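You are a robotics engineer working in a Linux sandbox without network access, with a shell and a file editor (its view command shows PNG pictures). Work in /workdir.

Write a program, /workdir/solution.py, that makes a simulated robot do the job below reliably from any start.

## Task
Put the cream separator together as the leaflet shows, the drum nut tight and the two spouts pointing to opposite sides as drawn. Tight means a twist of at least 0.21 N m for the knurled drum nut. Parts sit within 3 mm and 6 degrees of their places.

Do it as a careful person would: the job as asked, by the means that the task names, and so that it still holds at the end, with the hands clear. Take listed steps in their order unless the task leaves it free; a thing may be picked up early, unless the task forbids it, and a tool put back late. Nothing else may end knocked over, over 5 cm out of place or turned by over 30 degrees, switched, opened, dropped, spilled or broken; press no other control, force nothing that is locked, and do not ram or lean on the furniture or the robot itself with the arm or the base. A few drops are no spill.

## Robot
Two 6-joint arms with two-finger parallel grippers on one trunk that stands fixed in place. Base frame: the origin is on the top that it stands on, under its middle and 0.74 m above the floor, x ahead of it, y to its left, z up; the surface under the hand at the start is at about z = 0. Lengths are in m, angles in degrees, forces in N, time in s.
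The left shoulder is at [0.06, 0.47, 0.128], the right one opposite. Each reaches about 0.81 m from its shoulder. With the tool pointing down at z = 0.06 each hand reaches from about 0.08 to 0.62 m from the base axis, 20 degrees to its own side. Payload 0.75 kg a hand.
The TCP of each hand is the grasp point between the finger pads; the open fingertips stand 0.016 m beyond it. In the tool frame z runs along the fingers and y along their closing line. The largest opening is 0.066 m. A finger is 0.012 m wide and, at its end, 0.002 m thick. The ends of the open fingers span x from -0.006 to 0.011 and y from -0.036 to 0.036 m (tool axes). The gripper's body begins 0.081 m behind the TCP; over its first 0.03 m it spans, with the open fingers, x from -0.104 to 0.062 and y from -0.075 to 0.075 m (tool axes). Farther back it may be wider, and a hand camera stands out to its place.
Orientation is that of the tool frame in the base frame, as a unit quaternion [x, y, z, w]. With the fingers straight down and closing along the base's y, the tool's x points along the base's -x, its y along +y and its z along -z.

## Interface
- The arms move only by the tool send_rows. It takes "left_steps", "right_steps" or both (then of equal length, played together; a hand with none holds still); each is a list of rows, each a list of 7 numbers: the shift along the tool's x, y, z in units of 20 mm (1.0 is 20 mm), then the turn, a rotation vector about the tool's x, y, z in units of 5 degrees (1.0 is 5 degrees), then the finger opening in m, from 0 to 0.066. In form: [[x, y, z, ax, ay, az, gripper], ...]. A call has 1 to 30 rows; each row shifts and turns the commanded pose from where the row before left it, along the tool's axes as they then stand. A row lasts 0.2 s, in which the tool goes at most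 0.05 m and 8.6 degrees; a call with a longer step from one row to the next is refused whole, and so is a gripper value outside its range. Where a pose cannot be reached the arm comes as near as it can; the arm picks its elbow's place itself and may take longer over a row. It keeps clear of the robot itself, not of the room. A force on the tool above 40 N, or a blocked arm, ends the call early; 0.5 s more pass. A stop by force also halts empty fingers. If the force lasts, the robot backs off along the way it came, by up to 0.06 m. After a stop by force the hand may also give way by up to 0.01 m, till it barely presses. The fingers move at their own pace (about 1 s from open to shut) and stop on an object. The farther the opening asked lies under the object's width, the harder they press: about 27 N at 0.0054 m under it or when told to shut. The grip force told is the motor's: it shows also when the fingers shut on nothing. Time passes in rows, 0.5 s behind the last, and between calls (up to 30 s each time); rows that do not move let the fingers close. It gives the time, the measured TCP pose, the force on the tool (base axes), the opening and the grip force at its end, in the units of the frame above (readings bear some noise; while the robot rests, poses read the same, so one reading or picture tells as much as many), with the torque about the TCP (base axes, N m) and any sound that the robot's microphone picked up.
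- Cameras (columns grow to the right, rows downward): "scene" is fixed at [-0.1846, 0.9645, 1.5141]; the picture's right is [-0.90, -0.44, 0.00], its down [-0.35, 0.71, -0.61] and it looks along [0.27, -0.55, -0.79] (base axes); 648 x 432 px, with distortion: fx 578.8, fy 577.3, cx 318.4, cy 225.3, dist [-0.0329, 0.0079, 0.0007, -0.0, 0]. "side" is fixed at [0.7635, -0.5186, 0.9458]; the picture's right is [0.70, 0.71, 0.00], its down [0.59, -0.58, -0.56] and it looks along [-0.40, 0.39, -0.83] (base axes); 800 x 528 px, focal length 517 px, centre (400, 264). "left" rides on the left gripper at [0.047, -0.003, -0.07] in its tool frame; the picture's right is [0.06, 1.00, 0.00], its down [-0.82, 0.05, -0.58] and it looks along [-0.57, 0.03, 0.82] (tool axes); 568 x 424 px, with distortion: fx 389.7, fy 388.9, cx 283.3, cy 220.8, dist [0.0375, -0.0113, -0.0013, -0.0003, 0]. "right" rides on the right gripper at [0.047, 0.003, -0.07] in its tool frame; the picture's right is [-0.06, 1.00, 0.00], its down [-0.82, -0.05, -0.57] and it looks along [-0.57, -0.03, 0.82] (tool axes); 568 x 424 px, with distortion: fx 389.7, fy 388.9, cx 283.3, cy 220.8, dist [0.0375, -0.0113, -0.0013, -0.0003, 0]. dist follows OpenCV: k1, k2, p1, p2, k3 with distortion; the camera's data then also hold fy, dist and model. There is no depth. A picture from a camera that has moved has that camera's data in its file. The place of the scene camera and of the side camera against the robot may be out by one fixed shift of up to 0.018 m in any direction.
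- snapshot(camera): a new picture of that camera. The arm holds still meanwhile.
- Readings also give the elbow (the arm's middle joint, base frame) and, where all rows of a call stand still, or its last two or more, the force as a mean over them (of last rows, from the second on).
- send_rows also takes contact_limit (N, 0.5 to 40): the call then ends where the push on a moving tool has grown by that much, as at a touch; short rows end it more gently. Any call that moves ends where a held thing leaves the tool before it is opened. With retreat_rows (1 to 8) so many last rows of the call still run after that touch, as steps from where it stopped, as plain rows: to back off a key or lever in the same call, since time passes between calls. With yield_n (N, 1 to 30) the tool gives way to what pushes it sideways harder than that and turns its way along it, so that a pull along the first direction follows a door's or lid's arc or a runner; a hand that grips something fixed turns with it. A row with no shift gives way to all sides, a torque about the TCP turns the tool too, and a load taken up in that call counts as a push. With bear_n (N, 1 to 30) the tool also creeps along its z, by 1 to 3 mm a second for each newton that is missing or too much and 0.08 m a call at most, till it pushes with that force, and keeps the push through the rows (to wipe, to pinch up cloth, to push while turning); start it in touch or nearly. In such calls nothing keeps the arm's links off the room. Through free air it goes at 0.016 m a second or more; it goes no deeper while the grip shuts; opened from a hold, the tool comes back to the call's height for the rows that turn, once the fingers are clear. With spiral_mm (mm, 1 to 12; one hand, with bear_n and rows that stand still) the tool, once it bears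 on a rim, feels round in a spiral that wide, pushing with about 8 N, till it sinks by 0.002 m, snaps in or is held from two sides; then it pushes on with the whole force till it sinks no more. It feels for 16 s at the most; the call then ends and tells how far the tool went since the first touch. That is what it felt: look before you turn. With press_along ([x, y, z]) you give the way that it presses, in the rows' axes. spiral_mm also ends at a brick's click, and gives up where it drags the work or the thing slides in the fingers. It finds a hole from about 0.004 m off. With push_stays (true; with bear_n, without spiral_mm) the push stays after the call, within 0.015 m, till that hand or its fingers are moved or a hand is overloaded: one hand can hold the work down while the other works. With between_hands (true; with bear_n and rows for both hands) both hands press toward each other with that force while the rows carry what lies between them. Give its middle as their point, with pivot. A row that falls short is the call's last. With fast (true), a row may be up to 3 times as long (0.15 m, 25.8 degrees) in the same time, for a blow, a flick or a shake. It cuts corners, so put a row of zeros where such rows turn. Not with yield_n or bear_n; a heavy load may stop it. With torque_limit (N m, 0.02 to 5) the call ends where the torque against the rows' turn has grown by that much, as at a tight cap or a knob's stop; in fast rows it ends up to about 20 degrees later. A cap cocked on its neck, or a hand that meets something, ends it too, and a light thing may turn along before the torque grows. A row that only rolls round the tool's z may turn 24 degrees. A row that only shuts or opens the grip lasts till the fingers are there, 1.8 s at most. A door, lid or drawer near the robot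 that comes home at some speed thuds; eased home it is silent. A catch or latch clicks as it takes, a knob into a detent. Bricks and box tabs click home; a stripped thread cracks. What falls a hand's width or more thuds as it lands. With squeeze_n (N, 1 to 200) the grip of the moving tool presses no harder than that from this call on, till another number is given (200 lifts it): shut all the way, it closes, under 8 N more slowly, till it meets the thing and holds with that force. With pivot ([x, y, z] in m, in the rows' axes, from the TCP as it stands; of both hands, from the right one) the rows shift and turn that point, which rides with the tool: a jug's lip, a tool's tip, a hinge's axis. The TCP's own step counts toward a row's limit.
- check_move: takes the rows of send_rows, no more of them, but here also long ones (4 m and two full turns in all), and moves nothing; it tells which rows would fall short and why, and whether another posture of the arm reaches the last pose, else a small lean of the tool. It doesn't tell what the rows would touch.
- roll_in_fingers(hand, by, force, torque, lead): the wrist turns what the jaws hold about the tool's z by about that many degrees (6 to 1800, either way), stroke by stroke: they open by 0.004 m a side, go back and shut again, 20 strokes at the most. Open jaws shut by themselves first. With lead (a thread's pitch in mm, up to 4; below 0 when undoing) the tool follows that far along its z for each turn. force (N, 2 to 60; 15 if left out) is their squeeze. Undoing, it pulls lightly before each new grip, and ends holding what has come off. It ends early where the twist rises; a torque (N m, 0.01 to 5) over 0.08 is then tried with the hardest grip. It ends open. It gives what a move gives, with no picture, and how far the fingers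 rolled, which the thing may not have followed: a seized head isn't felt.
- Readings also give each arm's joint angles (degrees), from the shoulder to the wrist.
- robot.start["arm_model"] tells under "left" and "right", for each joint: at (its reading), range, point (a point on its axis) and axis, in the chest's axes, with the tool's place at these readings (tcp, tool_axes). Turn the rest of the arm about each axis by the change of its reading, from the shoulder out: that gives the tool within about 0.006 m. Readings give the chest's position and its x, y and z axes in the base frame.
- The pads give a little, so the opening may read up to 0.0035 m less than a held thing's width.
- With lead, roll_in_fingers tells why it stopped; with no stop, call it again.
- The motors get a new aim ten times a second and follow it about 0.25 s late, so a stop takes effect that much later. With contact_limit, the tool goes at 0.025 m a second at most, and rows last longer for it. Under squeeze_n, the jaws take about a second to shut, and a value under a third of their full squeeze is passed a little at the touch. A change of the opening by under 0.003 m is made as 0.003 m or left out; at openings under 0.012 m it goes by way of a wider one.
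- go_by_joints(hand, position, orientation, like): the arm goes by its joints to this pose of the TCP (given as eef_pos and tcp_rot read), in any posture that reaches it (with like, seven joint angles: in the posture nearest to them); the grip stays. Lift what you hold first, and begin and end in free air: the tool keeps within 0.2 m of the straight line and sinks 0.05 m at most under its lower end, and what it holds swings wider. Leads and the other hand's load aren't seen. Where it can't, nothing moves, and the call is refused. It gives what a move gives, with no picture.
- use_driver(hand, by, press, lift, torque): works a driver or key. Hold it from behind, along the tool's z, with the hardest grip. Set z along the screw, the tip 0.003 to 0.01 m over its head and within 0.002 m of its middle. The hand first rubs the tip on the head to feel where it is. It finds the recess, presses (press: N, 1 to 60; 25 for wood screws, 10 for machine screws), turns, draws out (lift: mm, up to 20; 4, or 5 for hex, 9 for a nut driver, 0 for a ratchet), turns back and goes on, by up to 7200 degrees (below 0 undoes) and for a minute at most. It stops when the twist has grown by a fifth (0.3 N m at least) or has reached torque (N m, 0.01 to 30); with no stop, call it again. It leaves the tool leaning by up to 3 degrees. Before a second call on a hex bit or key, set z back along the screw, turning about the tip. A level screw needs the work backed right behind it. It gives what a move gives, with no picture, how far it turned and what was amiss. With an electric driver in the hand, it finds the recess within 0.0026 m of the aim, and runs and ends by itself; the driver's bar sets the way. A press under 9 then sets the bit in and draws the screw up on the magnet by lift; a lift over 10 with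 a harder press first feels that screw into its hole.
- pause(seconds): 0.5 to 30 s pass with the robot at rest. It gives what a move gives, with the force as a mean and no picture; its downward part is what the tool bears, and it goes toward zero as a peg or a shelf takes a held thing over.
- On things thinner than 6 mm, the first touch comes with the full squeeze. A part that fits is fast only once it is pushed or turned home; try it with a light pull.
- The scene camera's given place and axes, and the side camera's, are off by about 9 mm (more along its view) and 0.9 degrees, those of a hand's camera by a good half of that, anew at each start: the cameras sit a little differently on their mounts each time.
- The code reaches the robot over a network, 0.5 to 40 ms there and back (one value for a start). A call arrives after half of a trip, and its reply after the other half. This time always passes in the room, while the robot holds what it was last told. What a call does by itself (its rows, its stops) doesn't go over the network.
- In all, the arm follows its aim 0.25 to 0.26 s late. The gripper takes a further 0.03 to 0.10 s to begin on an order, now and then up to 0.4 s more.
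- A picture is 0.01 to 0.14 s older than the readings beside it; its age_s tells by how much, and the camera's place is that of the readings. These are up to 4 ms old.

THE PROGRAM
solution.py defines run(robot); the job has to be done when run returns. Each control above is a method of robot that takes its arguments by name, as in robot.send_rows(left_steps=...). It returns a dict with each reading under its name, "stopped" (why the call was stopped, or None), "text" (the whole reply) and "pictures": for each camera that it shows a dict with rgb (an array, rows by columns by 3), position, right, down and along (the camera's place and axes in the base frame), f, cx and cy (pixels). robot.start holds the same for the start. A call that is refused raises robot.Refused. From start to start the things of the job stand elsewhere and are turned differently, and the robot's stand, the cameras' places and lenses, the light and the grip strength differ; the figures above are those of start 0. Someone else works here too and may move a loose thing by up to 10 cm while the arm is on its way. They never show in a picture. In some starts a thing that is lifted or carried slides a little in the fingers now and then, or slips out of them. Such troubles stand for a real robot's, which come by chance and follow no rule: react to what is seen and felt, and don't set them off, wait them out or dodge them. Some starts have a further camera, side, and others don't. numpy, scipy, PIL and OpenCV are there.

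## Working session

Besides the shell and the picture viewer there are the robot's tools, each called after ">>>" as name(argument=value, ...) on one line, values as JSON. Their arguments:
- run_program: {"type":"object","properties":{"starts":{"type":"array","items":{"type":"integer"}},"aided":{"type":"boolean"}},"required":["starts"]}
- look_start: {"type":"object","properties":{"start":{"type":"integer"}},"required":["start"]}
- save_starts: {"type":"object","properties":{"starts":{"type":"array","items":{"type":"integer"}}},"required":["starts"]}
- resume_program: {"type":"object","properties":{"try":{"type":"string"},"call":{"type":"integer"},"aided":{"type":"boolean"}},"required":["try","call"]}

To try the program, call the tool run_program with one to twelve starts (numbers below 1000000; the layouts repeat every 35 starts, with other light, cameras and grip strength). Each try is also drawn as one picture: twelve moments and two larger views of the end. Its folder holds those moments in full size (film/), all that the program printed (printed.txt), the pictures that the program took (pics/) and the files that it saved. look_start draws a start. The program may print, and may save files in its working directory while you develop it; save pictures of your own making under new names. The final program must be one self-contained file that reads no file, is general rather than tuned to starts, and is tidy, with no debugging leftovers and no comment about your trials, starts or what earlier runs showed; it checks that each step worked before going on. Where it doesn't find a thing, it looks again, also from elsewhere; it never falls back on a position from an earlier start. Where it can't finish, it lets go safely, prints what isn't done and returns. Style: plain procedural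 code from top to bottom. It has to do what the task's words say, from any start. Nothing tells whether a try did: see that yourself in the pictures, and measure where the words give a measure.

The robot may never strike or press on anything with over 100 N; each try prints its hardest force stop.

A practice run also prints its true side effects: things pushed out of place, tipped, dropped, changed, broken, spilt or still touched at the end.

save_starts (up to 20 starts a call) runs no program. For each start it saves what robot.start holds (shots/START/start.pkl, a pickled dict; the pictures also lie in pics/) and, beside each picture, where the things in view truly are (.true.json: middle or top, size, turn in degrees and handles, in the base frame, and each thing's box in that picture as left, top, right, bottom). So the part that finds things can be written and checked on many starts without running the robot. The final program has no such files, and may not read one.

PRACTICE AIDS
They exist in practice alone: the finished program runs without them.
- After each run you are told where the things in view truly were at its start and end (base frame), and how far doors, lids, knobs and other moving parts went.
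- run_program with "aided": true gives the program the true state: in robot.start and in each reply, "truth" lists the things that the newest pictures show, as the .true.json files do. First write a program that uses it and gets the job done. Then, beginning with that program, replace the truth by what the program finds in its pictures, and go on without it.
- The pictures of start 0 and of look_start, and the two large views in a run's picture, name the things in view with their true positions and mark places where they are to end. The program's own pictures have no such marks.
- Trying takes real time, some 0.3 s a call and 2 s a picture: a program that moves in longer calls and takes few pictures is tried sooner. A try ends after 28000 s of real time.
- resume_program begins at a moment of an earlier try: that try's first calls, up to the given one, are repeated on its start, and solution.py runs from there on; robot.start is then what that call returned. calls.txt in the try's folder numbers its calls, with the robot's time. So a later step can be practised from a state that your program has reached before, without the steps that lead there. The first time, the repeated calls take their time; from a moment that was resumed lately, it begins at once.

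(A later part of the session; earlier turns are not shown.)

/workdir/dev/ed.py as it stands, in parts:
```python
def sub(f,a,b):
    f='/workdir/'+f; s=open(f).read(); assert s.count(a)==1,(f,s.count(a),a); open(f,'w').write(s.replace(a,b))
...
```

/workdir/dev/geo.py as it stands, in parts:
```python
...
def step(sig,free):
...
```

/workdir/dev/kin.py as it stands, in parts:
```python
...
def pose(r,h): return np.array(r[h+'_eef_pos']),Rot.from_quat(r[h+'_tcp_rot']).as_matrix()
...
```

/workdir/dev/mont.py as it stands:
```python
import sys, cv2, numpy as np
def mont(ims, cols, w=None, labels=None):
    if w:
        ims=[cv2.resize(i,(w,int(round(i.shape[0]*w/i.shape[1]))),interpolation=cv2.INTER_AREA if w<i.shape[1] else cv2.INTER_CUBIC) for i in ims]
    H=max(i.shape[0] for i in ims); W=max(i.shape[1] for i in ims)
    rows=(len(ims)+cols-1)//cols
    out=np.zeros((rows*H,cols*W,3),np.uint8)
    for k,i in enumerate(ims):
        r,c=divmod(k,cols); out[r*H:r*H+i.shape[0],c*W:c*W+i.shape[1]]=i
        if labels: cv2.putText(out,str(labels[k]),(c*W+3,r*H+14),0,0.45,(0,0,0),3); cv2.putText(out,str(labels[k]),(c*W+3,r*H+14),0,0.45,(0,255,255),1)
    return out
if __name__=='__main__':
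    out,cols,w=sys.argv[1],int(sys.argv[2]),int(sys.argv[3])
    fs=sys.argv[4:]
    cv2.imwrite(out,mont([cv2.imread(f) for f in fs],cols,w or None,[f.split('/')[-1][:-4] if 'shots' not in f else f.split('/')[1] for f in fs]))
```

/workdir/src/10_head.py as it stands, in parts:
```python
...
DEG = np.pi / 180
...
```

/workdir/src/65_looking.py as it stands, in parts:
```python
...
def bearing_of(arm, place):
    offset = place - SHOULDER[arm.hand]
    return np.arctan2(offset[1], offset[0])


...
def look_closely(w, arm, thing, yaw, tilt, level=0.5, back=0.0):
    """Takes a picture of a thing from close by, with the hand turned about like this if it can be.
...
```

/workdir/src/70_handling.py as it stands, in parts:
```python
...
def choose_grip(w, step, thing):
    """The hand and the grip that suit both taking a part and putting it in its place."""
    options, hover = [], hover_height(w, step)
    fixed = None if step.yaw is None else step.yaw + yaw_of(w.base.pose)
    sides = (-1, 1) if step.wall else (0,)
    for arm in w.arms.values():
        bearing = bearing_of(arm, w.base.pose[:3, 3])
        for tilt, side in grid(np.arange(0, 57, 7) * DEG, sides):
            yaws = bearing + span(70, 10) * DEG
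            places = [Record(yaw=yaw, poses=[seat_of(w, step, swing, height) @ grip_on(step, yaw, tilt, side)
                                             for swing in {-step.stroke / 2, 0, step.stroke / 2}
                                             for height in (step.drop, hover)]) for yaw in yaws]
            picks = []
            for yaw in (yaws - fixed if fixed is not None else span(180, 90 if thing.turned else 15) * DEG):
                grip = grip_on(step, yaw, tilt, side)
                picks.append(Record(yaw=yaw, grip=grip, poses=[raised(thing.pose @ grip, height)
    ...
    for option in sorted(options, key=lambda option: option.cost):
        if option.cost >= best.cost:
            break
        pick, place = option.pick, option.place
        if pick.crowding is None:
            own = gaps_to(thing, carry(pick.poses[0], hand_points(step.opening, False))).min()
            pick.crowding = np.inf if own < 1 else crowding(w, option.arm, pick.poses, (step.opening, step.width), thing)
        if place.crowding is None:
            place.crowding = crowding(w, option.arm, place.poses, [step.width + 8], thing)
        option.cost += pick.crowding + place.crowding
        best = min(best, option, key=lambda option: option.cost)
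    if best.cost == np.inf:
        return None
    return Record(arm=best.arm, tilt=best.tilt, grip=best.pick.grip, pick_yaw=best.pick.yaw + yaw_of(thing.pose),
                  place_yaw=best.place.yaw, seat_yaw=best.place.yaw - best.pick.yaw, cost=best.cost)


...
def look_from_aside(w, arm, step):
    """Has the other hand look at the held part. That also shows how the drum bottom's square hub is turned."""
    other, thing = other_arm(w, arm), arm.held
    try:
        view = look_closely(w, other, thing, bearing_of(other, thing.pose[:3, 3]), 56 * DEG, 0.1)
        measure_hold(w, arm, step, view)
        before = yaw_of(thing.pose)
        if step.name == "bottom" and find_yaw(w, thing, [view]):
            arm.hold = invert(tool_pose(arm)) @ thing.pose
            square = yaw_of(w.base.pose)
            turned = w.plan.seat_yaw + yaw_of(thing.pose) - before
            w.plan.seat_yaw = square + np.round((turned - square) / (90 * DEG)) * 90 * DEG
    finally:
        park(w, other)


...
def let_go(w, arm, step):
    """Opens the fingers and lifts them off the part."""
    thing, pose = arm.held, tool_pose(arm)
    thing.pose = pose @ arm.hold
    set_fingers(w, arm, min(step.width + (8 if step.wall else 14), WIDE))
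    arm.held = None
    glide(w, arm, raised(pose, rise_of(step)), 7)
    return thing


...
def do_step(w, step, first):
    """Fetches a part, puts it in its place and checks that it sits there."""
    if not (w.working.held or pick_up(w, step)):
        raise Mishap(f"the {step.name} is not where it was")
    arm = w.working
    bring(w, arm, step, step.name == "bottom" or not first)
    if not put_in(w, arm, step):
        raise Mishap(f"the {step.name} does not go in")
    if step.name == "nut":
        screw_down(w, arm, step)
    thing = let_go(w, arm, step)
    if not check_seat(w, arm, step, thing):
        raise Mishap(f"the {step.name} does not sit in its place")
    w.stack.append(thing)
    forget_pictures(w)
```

```bash
cd /workdir; cat dev/harness.py dev/build.sh dev/e3.py dev/ed.py dev/logs.py; cat dev/fake.py
```

```text
# ===== practice harness (not part of the final program) =====
import pickle as _pickle, time as _time, traceback as _tb, os as _os, json as _json
np.set_printoptions(precision=2, suppress=True, linewidth=220)
_CFG = globals().get('_CFG', {})
_CFG.update(_CFG.get('per', {}).get(int(''.join(c for c in _os.environ.get('LAY', _os.getcwd().split('start')[-1]) if c.isdigit()) or -1), {}))
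class _Stop(BaseException): pass
class _Logged:
    def __init__(s, robot, n=0):
        s._r = robot; s.start = robot.start; s.Refused = robot.Refused; s.n = n; s.t = robot.start.get('t', 0)
        s.log = [dict(n=n, name='start', args={}, r=s._strip(robot.start))]; s.last = robot.start
    def _strip(s, r):
        r = dict(r); r['pictures'] = {k: {a: b for a, b in v.items() if a != 'rgb'} for k, v in (r.get('pictures') or {}).items()}; return r
    def __getattr__(s, name):
        f = getattr(s._r, name)
        def call(**k):
            s.n += 1
            try: r = f(**k)
            except Exception as e:
                s.log.append(dict(n=s.n, name=name, args=k, r=None, err=str(e))); _note('REFUSED', name, str(e)[:200]); raise
            s.t = r.get('t', s.t); s.log.append(dict(n=s.n, name=name, args=k, r=s._strip(r)))
            if 't' in r: s.last = r
            head = r.get('text', '').split('t: ')[0].strip()
            if r.get('stopped') or (head and name != 'snapshot'): _note('  reply', name, (head or r['stopped'])[:300])
            for line in r.get('text', '').split('\n'):
                if 'sound' in line.lower(): _note('  SOUND', line[:200])
            return r
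        return call
    def save(s): _pickle.dump(s.log, open('log.pkl', 'wb'))
_R = None; _W = None
def _note(*a):
    open('notes.txt', 'a').write(f'{_R.n if _R else 0} {_R.t if _R else 0:.0f} ' + ' '.join(str(round(float(x), 2)) if isinstance(x, (float, np.floating)) else str(x) for x in a) + '\n')
def _wrap(name, after=None, before=None):
    if name not in globals(): return
    f = globals()[name]
    def g(*a, **k):
        b = before(*a, **k) if before else None
        r = f(*a, **k)
        if after: after(r, b, *a, **k)
        return r
    globals()[name] = g
def _pose(p): return f'{p[:3, 3]} lean {np.array([p[0, 2], p[1, 2]]) / DEG}'
def _overlay(w, view, extra=()):
    im = view.rgb[:, :, ::-1].copy()
    items = [(s.thing.shape, view.pose @ s.pose, f'{s.thing.name} {s.trust:.1f}', (0, 255, 0), s.thing) for s in view.sightings] + list(extra)
    for form, pose, label, col, th in items:
        px = project(view, visible_edges(view, form, pose, present(w, th) if th is not None else ())[0])
        for u in (px + .5).astype(int): im[u[1], u[0]] = col
        if len(px): u = tuple(px.mean(0).astype(int).tolist()); cv2.putText(im, label, (u[0] - 30, u[1]), 0, .4, (0, 0, 0), 3); cv2.putText(im, label, (u[0] - 30, u[1]), 0, .4, (0, 255, 255), 1)
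    _os.makedirs('ov', exist_ok=True); cv2.imwrite(f'ov/{view.n:04d}.jpg', im, [1, 88])
def _snap(view, b, w, arm):
    view.n, view.width = _R.n, arm.width; _os.makedirs('vw', exist_ok=True); cv2.imwrite(f'vw/{view.n:04d}.png', view.rgb[:, :, ::-1]); _overlay(w, view)
def _study(r, b, w, view, *a):
    _note('  view', view.n, view.arm.hand, 'play', view.play / DEG, ' '.join(f'{s.thing.name}:{s.trust:.2f}' + ('' if s.thing.state != 'seated' else str(((view.pose @ s.pose) - s.thing.pose)[:3, 3].round(1))) for s in view.sightings), 'missed', [t.name for t in present(w) if t.misses])
    _overlay(w, view)
def _held(fit, b, w, arm, step, view):
    view.held = (step.name, invert(view.pose) @ arm.held.pose)
    _note('  held', view.arm.hand, 'q %.2f share %.2f' % (fit.quality, fit.share), 'change', (arm.hold - b)[:3, 3], turn_between(b, arm.hold) / DEG, 'fit-hold', (fit.unbiased - arm.held.pose)[:3, 3], 'lean', arm.held.pose[:2, 2] / DEG, 'w', arm.width)
    _overlay(w, view, [(arm.held.shape, arm.held.pose, 'held', (255, 0, 255), arm.held)])
def _settle(r, b, w, arm, pose, point, *a):
    _note('  settle', _R.n - b[0], 'first', b[1], 'end', carry(tool_pose(arm), point) - carry(pose, point), turn_between(pose, tool_pose(arm)) / DEG)
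def _plan(p, b, w, step, thing):
    _note('PLAN', step.name, thing.pose[:3, 3].round(), p and (p.arm.hand, 'tilt', round(p.tilt / DEG), 'pick', round(wrap(p.pick_yaw) / DEG), 'place', round(p.place_yaw / DEG), 'cost', round(float(p.cost), 1)), 'cpu', _time.process_time() - b)
def _save(w, tag):
    d = Record(**{**vars(w), 'robot': None}); keep = [(v, dict(vars(v))) for v in w.views]; forget_pictures(w)
    _os.makedirs('ck', exist_ok=True); _pickle.dump((_R.n, d), open(f'ck/{_R.n:04d}_{tag}.pkl'.replace(' ', ''), 'wb'))
    for v, k in keep: vars(v).update(k)
    _note('CHECKPOINT', tag, 'cpu', round(_time.process_time())); _R.save()
    if tag == _CFG.get('stop'): raise _Stop
def _surveyed(r, b, w):
    _note('SURVEY', len(w.views), 'missing', missing(w), '|'.join(f'{t.name} {t.pose[:2, 3].round()} h{t.hits:.1f}' + (f' yaw {yaw_of(t.pose) / DEG:.0f}' if t.turned else '') for t in present(w)), 'leaflet', w.fixtures[-1].pose[:2, 3].round(), round(np.arctan2(-w.fixtures[-1].pose[0, 1], w.fixtures[-1].pose[1, 1]) / DEG))
    _save(w, 'survey')
def _seat(ok, b, w, arm, step, thing):
    s = sighting_of(w.views[-1], thing)
    _note('SEAT', step.name, ok, step.seat, (thing.pose - w.base.pose)[:3, 3], 'free', s and _pose(moved(w.views[-1].pose @ s.pose, -w.base.pose[:3, 3]))); _overlay(w, w.views[-1])
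_wrap('snapshot', _snap); _wrap('study', _study); _wrap('survey', _surveyed); _wrap('check_seat', _seat)
_wrap('measure_hold', _held, lambda w, arm, *a: arm.hold.copy())
_wrap('find_yaw', lambda r, b, w, thing, views: _note('  yaw', thing.name, r, b / DEG, '->', yaw_of(thing.pose) / DEG), lambda w, thing, views: yaw_of(thing.pose))
_wrap('press_down', lambda r, b, w, arm, **k: _state(arm, _STEP, f'press {k}'))
def _stepped(w, step, *a):
    global _STEP; _STEP = step
_wrap('settle', _settle, lambda w, arm, pose, point, *a: (_R.n, carry(tool_pose(arm), point) - carry(pose, point)))
_wrap('choose_grip', _plan, lambda *a: _time.process_time())
_wrap('set_fingers', lambda r, b, w, arm, *a: _note('  fingers', a, 'width', arm.width, 'force', _R.last[arm.hand + '_grip_force']))
def _state(arm, step, tag):
    p = tool_pose(arm) @ arm.hold
    _note('  state', tag, (p - seat_of(_W, step, 0))[:3, 3], 'yaw', yaw_of(p) / DEG, 'lean', p[:2, 2] / DEG, 'F', _R.last[arm.hand + '_force'], 'M', _R.last[arm.hand + '_moment'], 'w', arm.width)
_wrap('lower', lambda r, b, w, arm, step, *a: _state(arm, step, f'lower {np.round(a, 1)}'))
_wrap('pick_up', lambda r, b, w, step: r and _save(w, f'hold{len(w.stack)}'))
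_wrap('do_step', lambda r, b, w, *a: _save(w, f'done{len(w.stack)}'), _stepped)
_wrap('bring', lambda r, b, w, *a: _save(w, f'entry{len(w.stack)}'))
_wrap('swing', lambda r, b, w, arm, start, centre, angle, *a: _note('  swing', round(angle / DEG), 'twist', arm.twist, 'F', _R.last[arm.hand + '_force'], 'M', _R.last[arm.hand + '_moment'], 'w', arm.width, 'lag', turn_between(turned_about(start, centre, angle * Z), tool_pose(arm)) / DEG, (tool_pose(arm) - turned_about(start, centre, angle * Z))[:3, 3]))
_wrap('measure_height', lambda r, b, w, arm, step, thing, h: (_note('  height', h, '->', r, _pose(moved(thing.pose, -w.base.pose[:3, 3]))), _overlay(w, w.views[-1], [(thing.shape, thing.pose, '', (255, 0, 255), thing)])))
_mishap_init = lambda s, *a: (_note('MISHAP', *a), Exception.__init__(s, *a))[1]
Mishap.__init__ = _mishap_init
def _load(robot):
    n, w = _pickle.load(open(_CFG['resume'], 'rb')); w.robot = robot; robot.n = n
    for t in w.things + w.fixtures: t.shape = SHAPES[t.name]
    for h, a in w.arms.items():
        for k, v in vars(make_arm(h)).items(): vars(a).setdefault(k, v)
    return w
if 'only' in _CFG:
    class _Steps(list):
        def __getitem__(s, k): return list(s)[_CFG['only'][0] + k.start:_CFG['only'][1]]
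    STEPS = _Steps(STEPS)
def _woke(w, *a):
    global _W; _W = w
if _CFG.get('resume'): wake = _load; survey = lambda w: None
_wrap('wake', _woke)
_run = run
def run(robot):
    global _R
    _R = robot = _Logged(robot)
    try: globals().get('experiment', _run)(robot)
    except _Stop: pass
    except Exception: print(_tb.format_exc()[-700:]); _note(_tb.format_exc())
    finally:
        if _W is not None: _CFG['stop'] = None; _save(_W, 'end')
        print('calls', robot.n, 't', robot.t, 'cpu', round(_time.process_time()), 'steps', _W and len(_W.stack))
#!/bin/bash
# usage: dev/build.sh "dict(stop='done1', resume='...')" [extra.py]
cd /workdir; (cat src/*.py; echo; echo "_CFG = ${1:-dict()}"; cat $2 dev/harness.py) > solution.py; python -m py_compile solution.py
_cs = check_seat
def check_seat(w, arm, step, thing):
    if not _cs(w, arm, step, thing):
        _note('NOT SEATED, going on'); thing.state = 'seated'
    return True
def sub(f,a,b):
    f='/workdir/'+f; s=open(f).read(); assert s.count(a)==1,(f,s.count(a),a); open(f,'w').write(s.replace(a,b))
def redo(f,name,text):
    import re
    f='/workdir/'+f; s=open(f).read(); m=re.search(r'^def '+name+r'\(.*?(?=^\S|\Z)',s[:],re.S|re.M)
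    a=s.index('def '+name+'(') if s.startswith('def '+name+'(') else s.index('\ndef '+name+'(')+1
    m=re.search(r'\n\n\n(?=\S)',s[a:]); b=a+m.start() if m else len(s.rstrip('\n'))
    open(f,'w').write(s[:a]+text.strip('\n')+s[b:] if text.strip() else s[:a-3]+s[b:])
import sys; sys.path.insert(0,'/workdir'); sys.path.insert(0,'/workdir/dev')
import glob,pickle
exec(''.join(open(f).read() for f in sorted(glob.glob('/workdir/src/*.py'))))
np.set_printoptions(precision=2,suppress=True,linewidth=220)
def trace(f):
    L=pickle.load(open(f+'/log.pkl','rb')); cmd={}; out=[]
    for l in L:
        a=l['args']
        if l['r'] is None: continue
        if l['name']=='go_by_joints':
            h=a['hand']; cmd[h]=frame(np.array(a['position'])*1000,Rotation.from_quat(a['orientation']).as_matrix()); out.append(dict(n=l['n'],h=h,aims=[unchain(h,cmd[h])],q=read_joints(l['r'],h),r=l['r'],args=a))
        if l['name']=='send_rows':
            for h in HANDS:
                if h+'_steps' in a:
                    aims=[]
                    for r in a[h+'_steps']:
                        cmd[h]=cmd.get(h,read_pose(L[0]['r'],h))@frame(np.array(r[:3])*20,turn(np.array(r[3:6])*5*DEG)); aims.append(unchain(h,cmd[h]))
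                    out.append(dict(n=l['n'],h=h,aims=aims,q=read_joints(l['r'],h),r=l['r'],args=a))
    return out
import json,os,time
from mont import mont
def picture(f):
    j=json.load(open(f[:-4]+'.json')); j['rgb']=cv2.imread(f)[:,:,::-1].copy(); return j
def draw(view,fits=(),scale=1,mask=True):
    im=cv2.resize(view.rgb[:,:,::-1],None,fx=scale,fy=scale,interpolation=cv2.INTER_CUBIC)
    if mask:
        cs,_=cv2.findContours(view.covered,cv2.RETR_LIST,cv2.CHAIN_APPROX_NONE); cv2.polylines(im,[(c*scale).astype(np.int32) for c in cs],True,(255,0,255))
    for f in fits:
        px,label=f[0],f[1]; col=f[2] if len(f)>2 else (0,255,0)
        for p in px:
            u=((p+.5)*scale).astype(int)
            if 0<=u[0]<im.shape[1] and 0<=u[1]<im.shape[0]: im[u[1],u[0]]=col
        if len(px) and label: u=tuple((px.mean(0)*scale).astype(int).tolist()); cv2.putText(im,label,(u[0]-30,u[1]),0,.45,(0,0,0),3); cv2.putText(im,label,(u[0]-30,u[1]),0,.45,(0,255,255),1)
    return im
def load(f):
    n,w=pickle.load(open(f,'rb'))
    for t in w.things + w.fixtures: t.shape = SHAPES[t.name]
    return w
def revive(v,*runs):
    f=[f for f in (f'/workdir/runs/{run}/vw/{v.n:04d}.png' for run in runs) if os.path.exists(f)][0]
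    v.rgb=cv2.imread(f)[:,:,::-1].copy(); v.light=cv2.GaussianBlur((v.rgb/np.float32(255))**2.2,(0,0),0.6); v.directions=v.colours=None
    v.covered=finger_cover(v,Record(mount=v.arm.mount,width=getattr(v,'width',66))); return v
def zoom(view,items,scale=3,box=None):
    im=cv2.resize(view.rgb[:,:,::-1],None,fx=scale,fy=scale,interpolation=cv2.INTER_CUBIC)
    im=(255*(im/255.)**0.7).astype(np.uint8)
    for px,col in items:
        for p in px: cv2.circle(im,tuple((((p+.5)*scale-.5)*16).round().astype(int).tolist()),20,col,-1,cv2.LINE_AA,4)
    if box is None:
        a=np.vstack([px for px,_ in items]); box=np.r_[np.maximum(a.min(0)-25,0),a.max(0)+25]
    b=(np.array(box)*scale).astype(int); return im[b[1]:b[3],b[0]:b[2]]
"""Offline stand-in for the robot (own renderer, no physics), for testing the program's logic."""
import sys, os, pickle, shutil, json
sys.path.insert(0, '/workdir/dev')
import glob
os.environ['LAY'] = sys.argv[1]
_CFG = eval(os.environ.get('CFG', 'dict()'))
exec(''.join(open(f).read() for f in sorted(glob.glob('/workdir/src/*.py'))) + open('/workdir/dev/harness.py').read())
COL = dict(red=(150, 35, 35), white=(225, 225, 225), black=(40, 40, 42), yellow=(200, 165, 40), blue=(50, 110, 190), orange=(235, 115, 35))
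def quads(form):
    Q = []; a = np.linspace(0, 2 * np.pi, 41); c = np.c_[np.cos(a), np.sin(a), 0 * a]
    P = form.profile
    for p0, p1 in zip(P, P[1:]):
        L = np.linspace(p0, p1, int(length(p1 - p0) / 12) + 2)
        for (r0, z0), (r1, z1) in zip(L, L[1:]):
            A, B = c * r0 + z0 * Z, c * r1 + z1 * Z; Q.append(np.stack([A[:-1], A[1:], B[1:], B[:-1]], 1))
    return np.concatenate(Q)
def boxq(lo, hi):
    g = grid(*zip(lo, hi)); return g[[[0, 1, 3, 2], [4, 6, 7, 5], [0, 4, 5, 1], [2, 3, 7, 6], [0, 2, 6, 4], [1, 5, 7, 3]]]
class Fake:
    class Refused(Exception): pass
    def __init__(s, lay, seed=0):
        s.rng = np.random.default_rng(seed); s.t = 0; s.things = []; s.arms = {}; s.seated = []; s.worst = (99, None)
        for n, x, y, yaw in lay['things']:
            t = make_thing(n, frame([x, y, SHAPES[n].rest], turn(yaw * DEG * Z))); t.q = quads(t.shape); s.things.append(t)
            if 'spout' in n:
                e = np.array(MARKS[n], float); t.q = np.concatenate([t.q, [[e[0][0], e[0][1], e[1][1], e[1][0]], [e[3][0], e[3][1], e[2][1], e[2][0]], [e[2][0], e[2][1], e[0][1], e[0][0]] - 7 * Z]])
            if n == 'seal':
                k = make_thing('seal stand', t.pose @ frame([0, 0, -16])); k.q = np.concatenate([boxq((-36, -40, 0), (36, 40, 6))]); k.low = True; s.things.append(k)
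        x, y, yaw = lay['leaflet']; t = make_thing('leaflet', frame([x, y, 0], turn(yaw * DEG * Z) @ LEAFLET_LEAN))
        t.q = np.array([[(0, a, b), (0, a, b + 29), (0, a + 42, b + 29), (0, a + 42, b)] for a in range(-210, 210, 42) for b in range(0, 290, 29)], float); s.things.append(t)
        s.base = s.things[[t.name for t in s.things].index('base')]
        S = pickle.load(open('/workdir/shots/0/start.pkl', 'rb'))
        for h in HANDS:
            a = make_arm(h); a.read = read_joints(S, h); a.command = chain(h, a.read)[0]; a.offsets = s.rng.normal(0, 1.8, 6) * DEG
            a.pic = {k: v for k, v in S['pictures'][h].items() if k != 'rgb'}; a.told_mount = invert(a.command) @ make_view(S['pictures'][h]).told
            a.mount = moved(a.told_mount, s.rng.normal(0, 3, 3), s.rng.normal(0, .2, 3) * DEG); a.trail = s.rng.normal(0, .08, 6) * DEG * np.ones((2, 1)); s.arms[h] = a
        s.start = s.reply(); s.start['pictures'] = {h: s.picture(h) for h in HANDS}
    def picture(s, h):
        a = s.arms[h]; told = chain(h, a.read)[0] @ a.told_mount; p = dict(a.pic, position=told[:3, 3] / 1000, right=told[:3, 0], down=told[:3, 1], along=told[:3, 2], rgb=np.zeros((424, 568, 3), np.uint8))
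        v = make_view(p); v.pose = tool_pose(a) @ a.mount; eye = v.pose[:3, 3]; im = np.full((424 * 3, 568 * 3, 3), 128, np.uint8); Q = []; C = []; D = []
        for t in s.things:
            q = carry(t.pose, t.q); n = unit(np.cross(q[:, 2] - q[:, 0], q[:, 3] - q[:, 1])); ok = (local(v.pose, q)[..., 2].min(1) > 15) & ((n * (eye - q[:, 0])).sum(1) > 0)
            Q.append(q[ok]); C.append(np.outer(.7 + .28 * n[ok] @ unit(np.array([.3, .2, 1])), COL[t.shape.colour])); D.append(length(q[ok].mean(1) - eye) + 200 * hasattr(t, 'low'))
        Q, C, D = map(np.concatenate, (Q, C, D)); px = project(v, Q); ok = (px.max(1) > 0).all(1) & (px.min(1) < v.size).all(1) & (np.abs(px).max((1, 2)) < 1500)
        px = (((px + .5) * 3 - .5) * 16).round().astype(np.int32)
        for i in np.flatnonzero(ok)[np.argsort(-D[ok])]: cv2.fillConvexPoly(im, px[i], C[i].tolist(), 8, 4)
        v.pose = a.mount; c = finger_corners(a.width)
        for side in (1, -1): cv2.fillPoly(im, [(((project(v, np.vstack([c[0] + [[0, 60, -40], [3, 60, -14], [3, 6.3, -14]], c, c[-1] + [[-9, 2.5, -24], [0, 60, -24]]]) * [1, side, 1]) + .5) * 3 - .5) * 16).round().astype(np.int32)], (30, 30, 30), 8, 4)
        im = cv2.GaussianBlur(cv2.resize(im, (568, 424), interpolation=cv2.INTER_AREA), (0, 0), .6)
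        p['rgb'] = np.clip(im + s.rng.normal(0, 1.5, im.shape), 0, 255).astype(np.uint8); return p
    def reply(s, stopped=None):
        r = dict(t=round(s.t, 1), stopped=stopped, text='', pictures={})
        for h, a in s.arms.items():
            p = chain(h, a.read)[0]; j = a.read / DEG * JOINT_SIGNS[h]
            r.update({h + '_eef_pos': p[:3, 3] / 1000, h + '_tcp_rot': Rotation.from_matrix(p[:3, :3]).as_quat(), h + '_force': [0, 0, 0], h + '_moment': [0, 0, 0], h + '_gripper_width': a.width / 1000, h + '_grip_force': 0, h + '_joint angles': np.r_[j[:2], 0, j[2:]]})
        return r
    def snapshot(s, camera): return dict(pictures={camera: s.picture(camera)})
    def follow(s, a):
        aim = unchain(a.hand, a.command); assert aim is not None and (aim > JOINT_RANGE[0]).all() and (aim < JOINT_RANGE[1]).all(), ('unreachable aim', aim)
        back, forth = trailing(a, aim); q = np.clip(a.read, aim - forth, aim - back); a.read = q + (q != a.read) * s.rng.normal(0, .04, 6) * DEG
        if a.held: a.held.pose = tool_pose(a) @ a.hold
        W = Record(things=[t for t in s.things if t.name != 'seal stand'], fixtures=[], floor=-5, arms={h: Record(held=None) for h in HANDS})
        near = [t for t in s.things if length(t.pose[:2, 3] - carry(tool_pose(a), TIPS)[:2]) < t.shape.radius + 3]
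        g = room(W, a, [true_joints(a)], load_points(a) if not s.base in near else hand_points(a.width, False), *[t for t in near if t.state == 'standing' or a.held is None])[0]
        if g < s.worst[0]: s.worst = (round(float(g), 1), _R.n)
    def go_by_joints(s, hand, position, orientation):
        a = s.arms[hand]; a.command = frame(1000 * np.array(position), Rotation.from_quat(orientation).as_matrix()); s.follow(a); s.t += 1; return s.reply()
    def step_of(s, t): return [k for k in STEPS if k.name == t.name][sum(u.name == t.name for u in s.seated if u is not t) if t.name == 'disc' else 0]
    def send_rows(s, left_steps=None, right_steps=None, **k):
        a = s.arms['left' if left_steps else 'right']; rows = left_steps or right_steps; assert len(rows) <= 30; s.t += .5
        for i, r in enumerate(rows):
            assert length(np.array(r[:3])) <= 2.5 and length(np.array(r[3:6])) <= 1.72; old = a.read
            a.command = a.command @ frame(np.array(r[:3]) * 20, turn(np.array(r[3:6]) * 5 * DEG)); s.follow(a); s.t += .2 + (len(rows) == 1)
            want = r[6] * 1000; tips = carry(tool_pose(a), TIPS)
            if a.held and want > a.width:
                t = a.held; a.held = None; t.state = 'standing'; off = length((t.pose - s.base.pose)[:2, 3])
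                if off < 3: t.pose = frame([*s.base.pose[:2, 3], s.step_of(t).seat], turn(yaw_of(t.pose) * Z)); t.state = 'seated'; s.seated += [t] * (not any(t is u for u in s.seated))
                else: t.pose = frame([*t.pose[:2, 3], 0], turn(yaw_of(t.pose) * Z)); print('put down', t.name, off)
            if not a.held and want == 0:
                for t in s.things:
                    if any(k.name == t.name for k in STEPS):
                        st = s.step_of(t); p = local(t.pose, tips)
                        if abs(length(p[:2]) - st.wall) < 4 and abs(p[2] - st.tips) < 3 and (not a.held or t.pose[2, 3] > a.held.pose[2, 3]): a.held, a.hold, a.width = t, invert(tool_pose(a)) @ t.pose, st.width - 1
            if not a.held: a.width = want
            elif length((a.held.pose - s.base.pose)[:2, 3]) < 3 and a.held.pose[2, 3] < s.step_of(a.held).seat - .3:
                d = s.step_of(a.held).seat - a.held.pose[2, 3]; a.read = unchain(a.hand, raised(chain(a.hand, a.read)[0], d)); a.held.pose = tool_pose(a) @ a.hold
                if 'contact_limit' in k:
                    a.command[2, 3] = chain(a.hand, a.read)[0][2, 3]; return s.reply(f"stopped in row {i + 1}: the force on the tool changed by as much as was asked; the commanded pose now lies on the row's line")
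        return s.reply()
if __name__ == '__main__':
    LAY = json.load(open('/workdir/dev/layouts.json'))
    for k in sys.argv[1:]:
        d = f'/tmp/fake{k}'; shutil.rmtree(d, ignore_errors=True); os.makedirs(d); os.chdir(d); f = Fake(LAY[k], int(k)); run(f); print(k, 'closest', f.worst)
```

```bash
cd /workdir; grep -vE 'CHECKP|^ |SURVEY' /tmp/fake0/notes.txt | cut -c1-220 | sed -n 1,200p | grep -n -A12 'PLAN seal' | head -40; ls /tmp/fake0/ov | tr '\n' ' '; cat runs/017_start0/calls.txt | tail -8; ls runs/017_start0/ck runs/017_start13/ck
```

```text
45:77 125 PLAN seal [247.  18.  16.] ('right', 'tilt', 56, 'pick', -7, 'place', -8, 'cost', 18.1) cpu 1.31
46-79 127   view 79 right play [-0.02 -0.    0.01 -0.   -0.04 -0.04] base:0.96[-0.1  0.1  0. ] hood:0.85 disc:0.84 seal:0.93 disc:0.72 bottom:0.91[-0.9 -0.2  0.2] missed []
47-81 130   view 81 right play [-0.03 -0.01  0.02  0.   -0.01  0.02] base:0.97[ 0.3 -0.1 -0. ] holder:0.79 hood:0.81 seal:0.46 missed []
48-82 132   settle 0 first [-0.75 -0.29 -0.83] end [-0.75 -0.29 -0.83] [-0.09  0.04 -0.  ]
49-83 134   fingers (0, 8) width 2.7 force 0
50-86 139   view 86 right play [0. 0. 0. 0. 0. 0.]  missed []
51-86 139   held right q 0.66 share 0.65 change [ 1.07  1.77 -1.57] [2.11 0.07 1.53] fit-hold [-0.71  0.24  0.15] lean [ 0.02 -0.2 ] w 2.7
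52-87 143   settle 0 first [ 0.39 -0.16 -0.08] end [ 0.39 -0.16 -0.08] [-0.01 -0.02 -0.01]
53-88 144   state lower [6.5 1.6] [0.03 0.16 5.37] yaw -7.92 lean [-0.02 -0.04] F [0, 0, 0] M [0, 0, 0] w 2.7
54-89 146   fingers (11.7,) width 11.7 force 0
55-92 149   view 92 right play [-0.    0.03  0.   -0.03 -0.01  0.  ] base:0.96[ 0.3 -0.  -0.3] tap:0.71 holder:0.98 bottom:0.87[ 0.2 -0.2  0.2] missed []
56-92 149 SEAT seal False 88 [ 0.28  0.24 88.  ] free None
57-92 149 MISHAP the seal does not sit in its place
0008.jpg 0010.jpg 0012.jpg 0015.jpg 0017.jpg 0019.jpg 0021.jpg 0023.jpg 0025.jpg 0028.jpg 0030.jpg 0032.jpg 0034.jpg 0037.jpg 0039.jpg 0041.jpg 0043.jpg 0045.jpg 0048.jpg 0050.jpg 0052.jpg 0054.jpg 0057.jpg 0059.jpg 0061.jpg 0066.jpg 0068.jpg 0077.jpg 0079.jpg 0081.jpg 0086.jpg 0092.jpg 0095.jpg 0097.jpg 0099.jpg 0101.jpg 0103.jpg 0105.jpg 0107.jpg 0109.jpg 0112.jpg 0114.jpg 0116.jpg 0118.jpg 0121.jpg 0123.jpg 0125.jpg 0128.jpg 0130.jpg 0132.jpg 0134.jpg 0136.jpg 0138.jpg 0140.jpg 0143.jpg 0145.jpg 0147.jpg 0149.jpg 0151.jpg 0153.jpg 0156.jpg 0158.jpg 0161.jpg 0163.jpg 0165.jpg 0167.jpg 0169.jpg 0171.jpg 0173.jpg 0175.jpg 0178.jpg 0180.jpg 0182.jpg 0184.jpg 0187.jpg 0189.jpg 0191.jpg 0193.jpg 0195.jpg 0197.jpg 0200.jpg 0202.jpg 0204.jpg 0206.jpg 0208.jpg 0210.jpg 0213.jpg 0215.jpg 0217.jpg 0219.jpg 0221.jpg 0223.jpg 0226.jpg 0228.jpg 0230.jpg 0232.jpg 0234.jpg 0236.jpg 0238.jpg 0240.jpg 0243.jpg 0245.jpg 0247.jpg 0249.jpg 0252.jpg 0254.jpg 0256.jpg 0258.jpg 0260.jpg 0263.jpg 0265.jpg 0267.jpg 0269.jpg 0271.jpg 0274.jpg 0276.jpg 0278.jpg 0280.jpg 0283.jpg 0285.jpg 0287.jpg 0289.jpg 0292.jpg 0294.jpg 0296.jpg 0298.jpg 0300.jpg 0302.jpg 0304.jpg 0307.jpg 0309.jpg 0311.jpg 0313.jpg 0315.jpg 0317.jpg 0319.jpg 0321.jpg 0324.jpg 0326.jpg 0328.jpg 0330.jpg 0332.jpg 0335.jpg 0337.jpg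 0339.jpg 0341.jpg 0343.jpg 0346.jpg 0348.jpg 0350.jpg 0352.jpg 0354.jpg 0357.jpg 0359.jpg 0361.jpg 0363.jpg 0365.jpg 0367.jpg 0369.jpg 0372.jpg 0374.jpg 0376.jpg 0378.jpg 0380.jpg 0382.jpg 0384.jpg 0386.jpg 0388.jpg 0391.jpg 0393.jpg 0395.jpg 0397.jpg 0399.jpg 0401.jpg 0403.jpg 0405.jpg 0407.jpg 0409.jpg 0411.jpg 0414.jpg 0416.jpg 0418.jpg 80 158.9 s send_rows
81 160.8 s send_rows
82 161.9 s send_rows
83 163.0 s send_rows
84 163.9 s send_rows
85 165.5 s send_rows
86 167.1 s send_rows
87 167.1 s snapshot
runs/017_start0/ck:
0041_survey.pkl
0049_hold0.pkl
0060_entry0.pkl
0067_done1.pkl
0073_hold1.pkl
0081_entry1.pkl
0087_end.pkl

runs/017_start13/ck:
0043_survey.pkl
0051_hold0.pkl
0062_entry0.pkl
0069_done1.pkl
0075_hold1.pkl
0078_entry1.pkl
0084_end.pkl
```

```bash
cd /workdir; python dev/mont.py dev/v/a.jpg 3 568 /tmp/fake0/ov/0081.jpg /tmp/fake0/ov/0086.jpg /tmp/fake0/ov/0092.jpg; dev/build.sh "dict(stop='done14', per={0:dict(resume='/workdir/runs/017_start0/ck/0067_done1.pkl')})" dev/e3.py
```

```text
(no output)
```

View /workdir/dev/v/a.jpg

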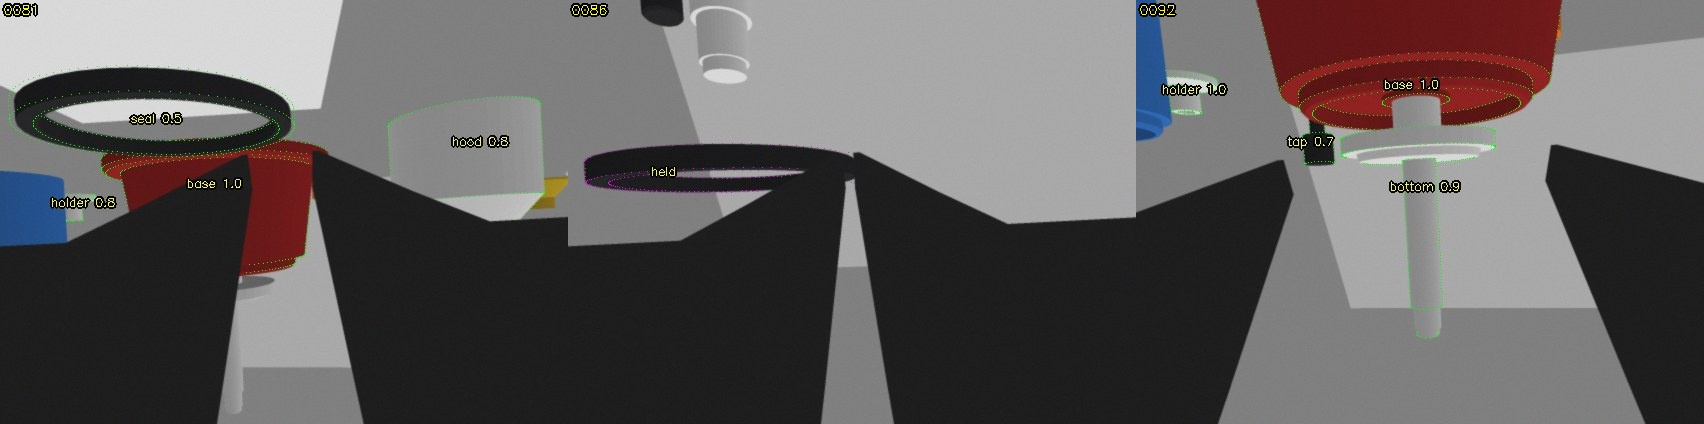

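```bash
cd /workdir; python - <<'E'
import sys; sys.path.insert(0,'dev')
from ed import *
sub('src/70_handling.py','np.arange(0, 57, 7)','np.arange(0, 50, 7)')
sub('src/70_handling.py','[step.width + 8], thing)','[step.width + 6], thing)')
sub('src/70_handling.py','(8 if step.wall else 14)','(6 if step.wall else 14)')
sub('src/70_handling.py','step.name == "bottom" or not first','step.name in ("bottom", "seal") or not first')
sub('src/70_handling.py','''view = look_closely(w, other, thing, bearing_of(other, thing.pose[:3, 3]), 56 * DEG, 0.1)''','''view = look_closely(w, other, thing, bearing_of(other, thing.pose[:3, 3]),
                            (20 if step.name == "seal" else 56) * DEG, 0.1)''')
E
dev/build.sh "dict(stop='done5', per={0:dict(resume='/workdir/runs/017_start0/ck/0067_done1.pkl')})" dev/e3.py
```

```text
(no output)
```

>>> resume_program(try="017_start0", call=67)

```text
start 0: the program ran to its end; ended at 530 s after 163 calls; force stops 0; side effects: none; picture: runs/018_start0/film.png
truly, at the start (base frame, m): drum bottom middle [0.163, -0.176, 0.05], turned 3.0 degrees; drum seal middle [0.247, 0.019, 0.018], turned -97.0 degrees; milk distributor middle [0.261, -0.11, 0.027], turned -168.0 degrees; cone disc middle [0.377, 0.397, 0.028], turned -100.0 degrees; cone disc middle [0.363, 0.318, 0.028], turned -100.0 degrees; cone disc middle [0.35, 0.239, 0.028], turned -100.0 degrees; cone disc middle [0.456, 0.383, 0.028], turned -100.0 degrees; cone disc middle [0.442, 0.304, 0.028], turned -100.0 degrees; cone disc middle [0.428, 0.225, 0.028], turned -100.0 degrees; cone disc middle [0.535, 0.369, 0.028], turned -100.0 degrees; cone disc middle [0.521, 0.29, 0.028], turned -100.0 degrees; brass top disc middle [0.507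, 0.212, 0.032], turned -100.0 degrees; drum hood middle [0.349, 0.114, 0.031], turned 168.0 degrees; skim milk spout middle [0.407, -0.233, 0.034], turned -95.0 degrees; cream spout middle [0.265, -0.467, 0.027], turned -88.0 degrees; float chamber middle [0.078, -0.301, 0.019], turned 57.0 degrees
truly, at the end (base frame, m): drum bottom middle [0.41, -0.02, 0.117], turned 0.0 degrees; drum seal middle [0.41, -0.019, 0.09], turned -45.0 degrees; milk distributor middle [0.409, -0.02, 0.118], turned -179.0 degrees; cone disc middle [0.409, -0.019, 0.106], turned -102.0 degrees; cone disc middle [0.409, -0.019, 0.103], turned -158.0 degrees; cone disc middle [0.359, 0.242, 0.028], turned -100.0 degrees; cone disc middle [0.455, 0.383, 0.028], turned -100.0 degrees; cone disc middle [0.442, 0.304, 0.028], turned -100.0 degrees; cone disc middle [0.428, 0.225, 0.028], turned -100.0 degrees; cone disc middle [0.534, 0.369, 0.028], turned -100.0 degrees; cone disc middle [0.521, 0.291, 0.028], turned -100.0 degrees; brass top disc middle [0.507, 0.212, 0.032], turned -100.0 degrees; drum hood middle [0.349, 0.114, 0.031], turned 168.0 degrees; skim milk spout middle [0.407, -0.233, 0.034], turned -95.0 degrees; cream spout middle [0.265, -0.467, 0.027], turned -88.0 degrees; float chamber middle [0.078, -0.301, 0.019], turned 57.0 degrees
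calls 230 t 530.5 cpu 23 steps 5
```

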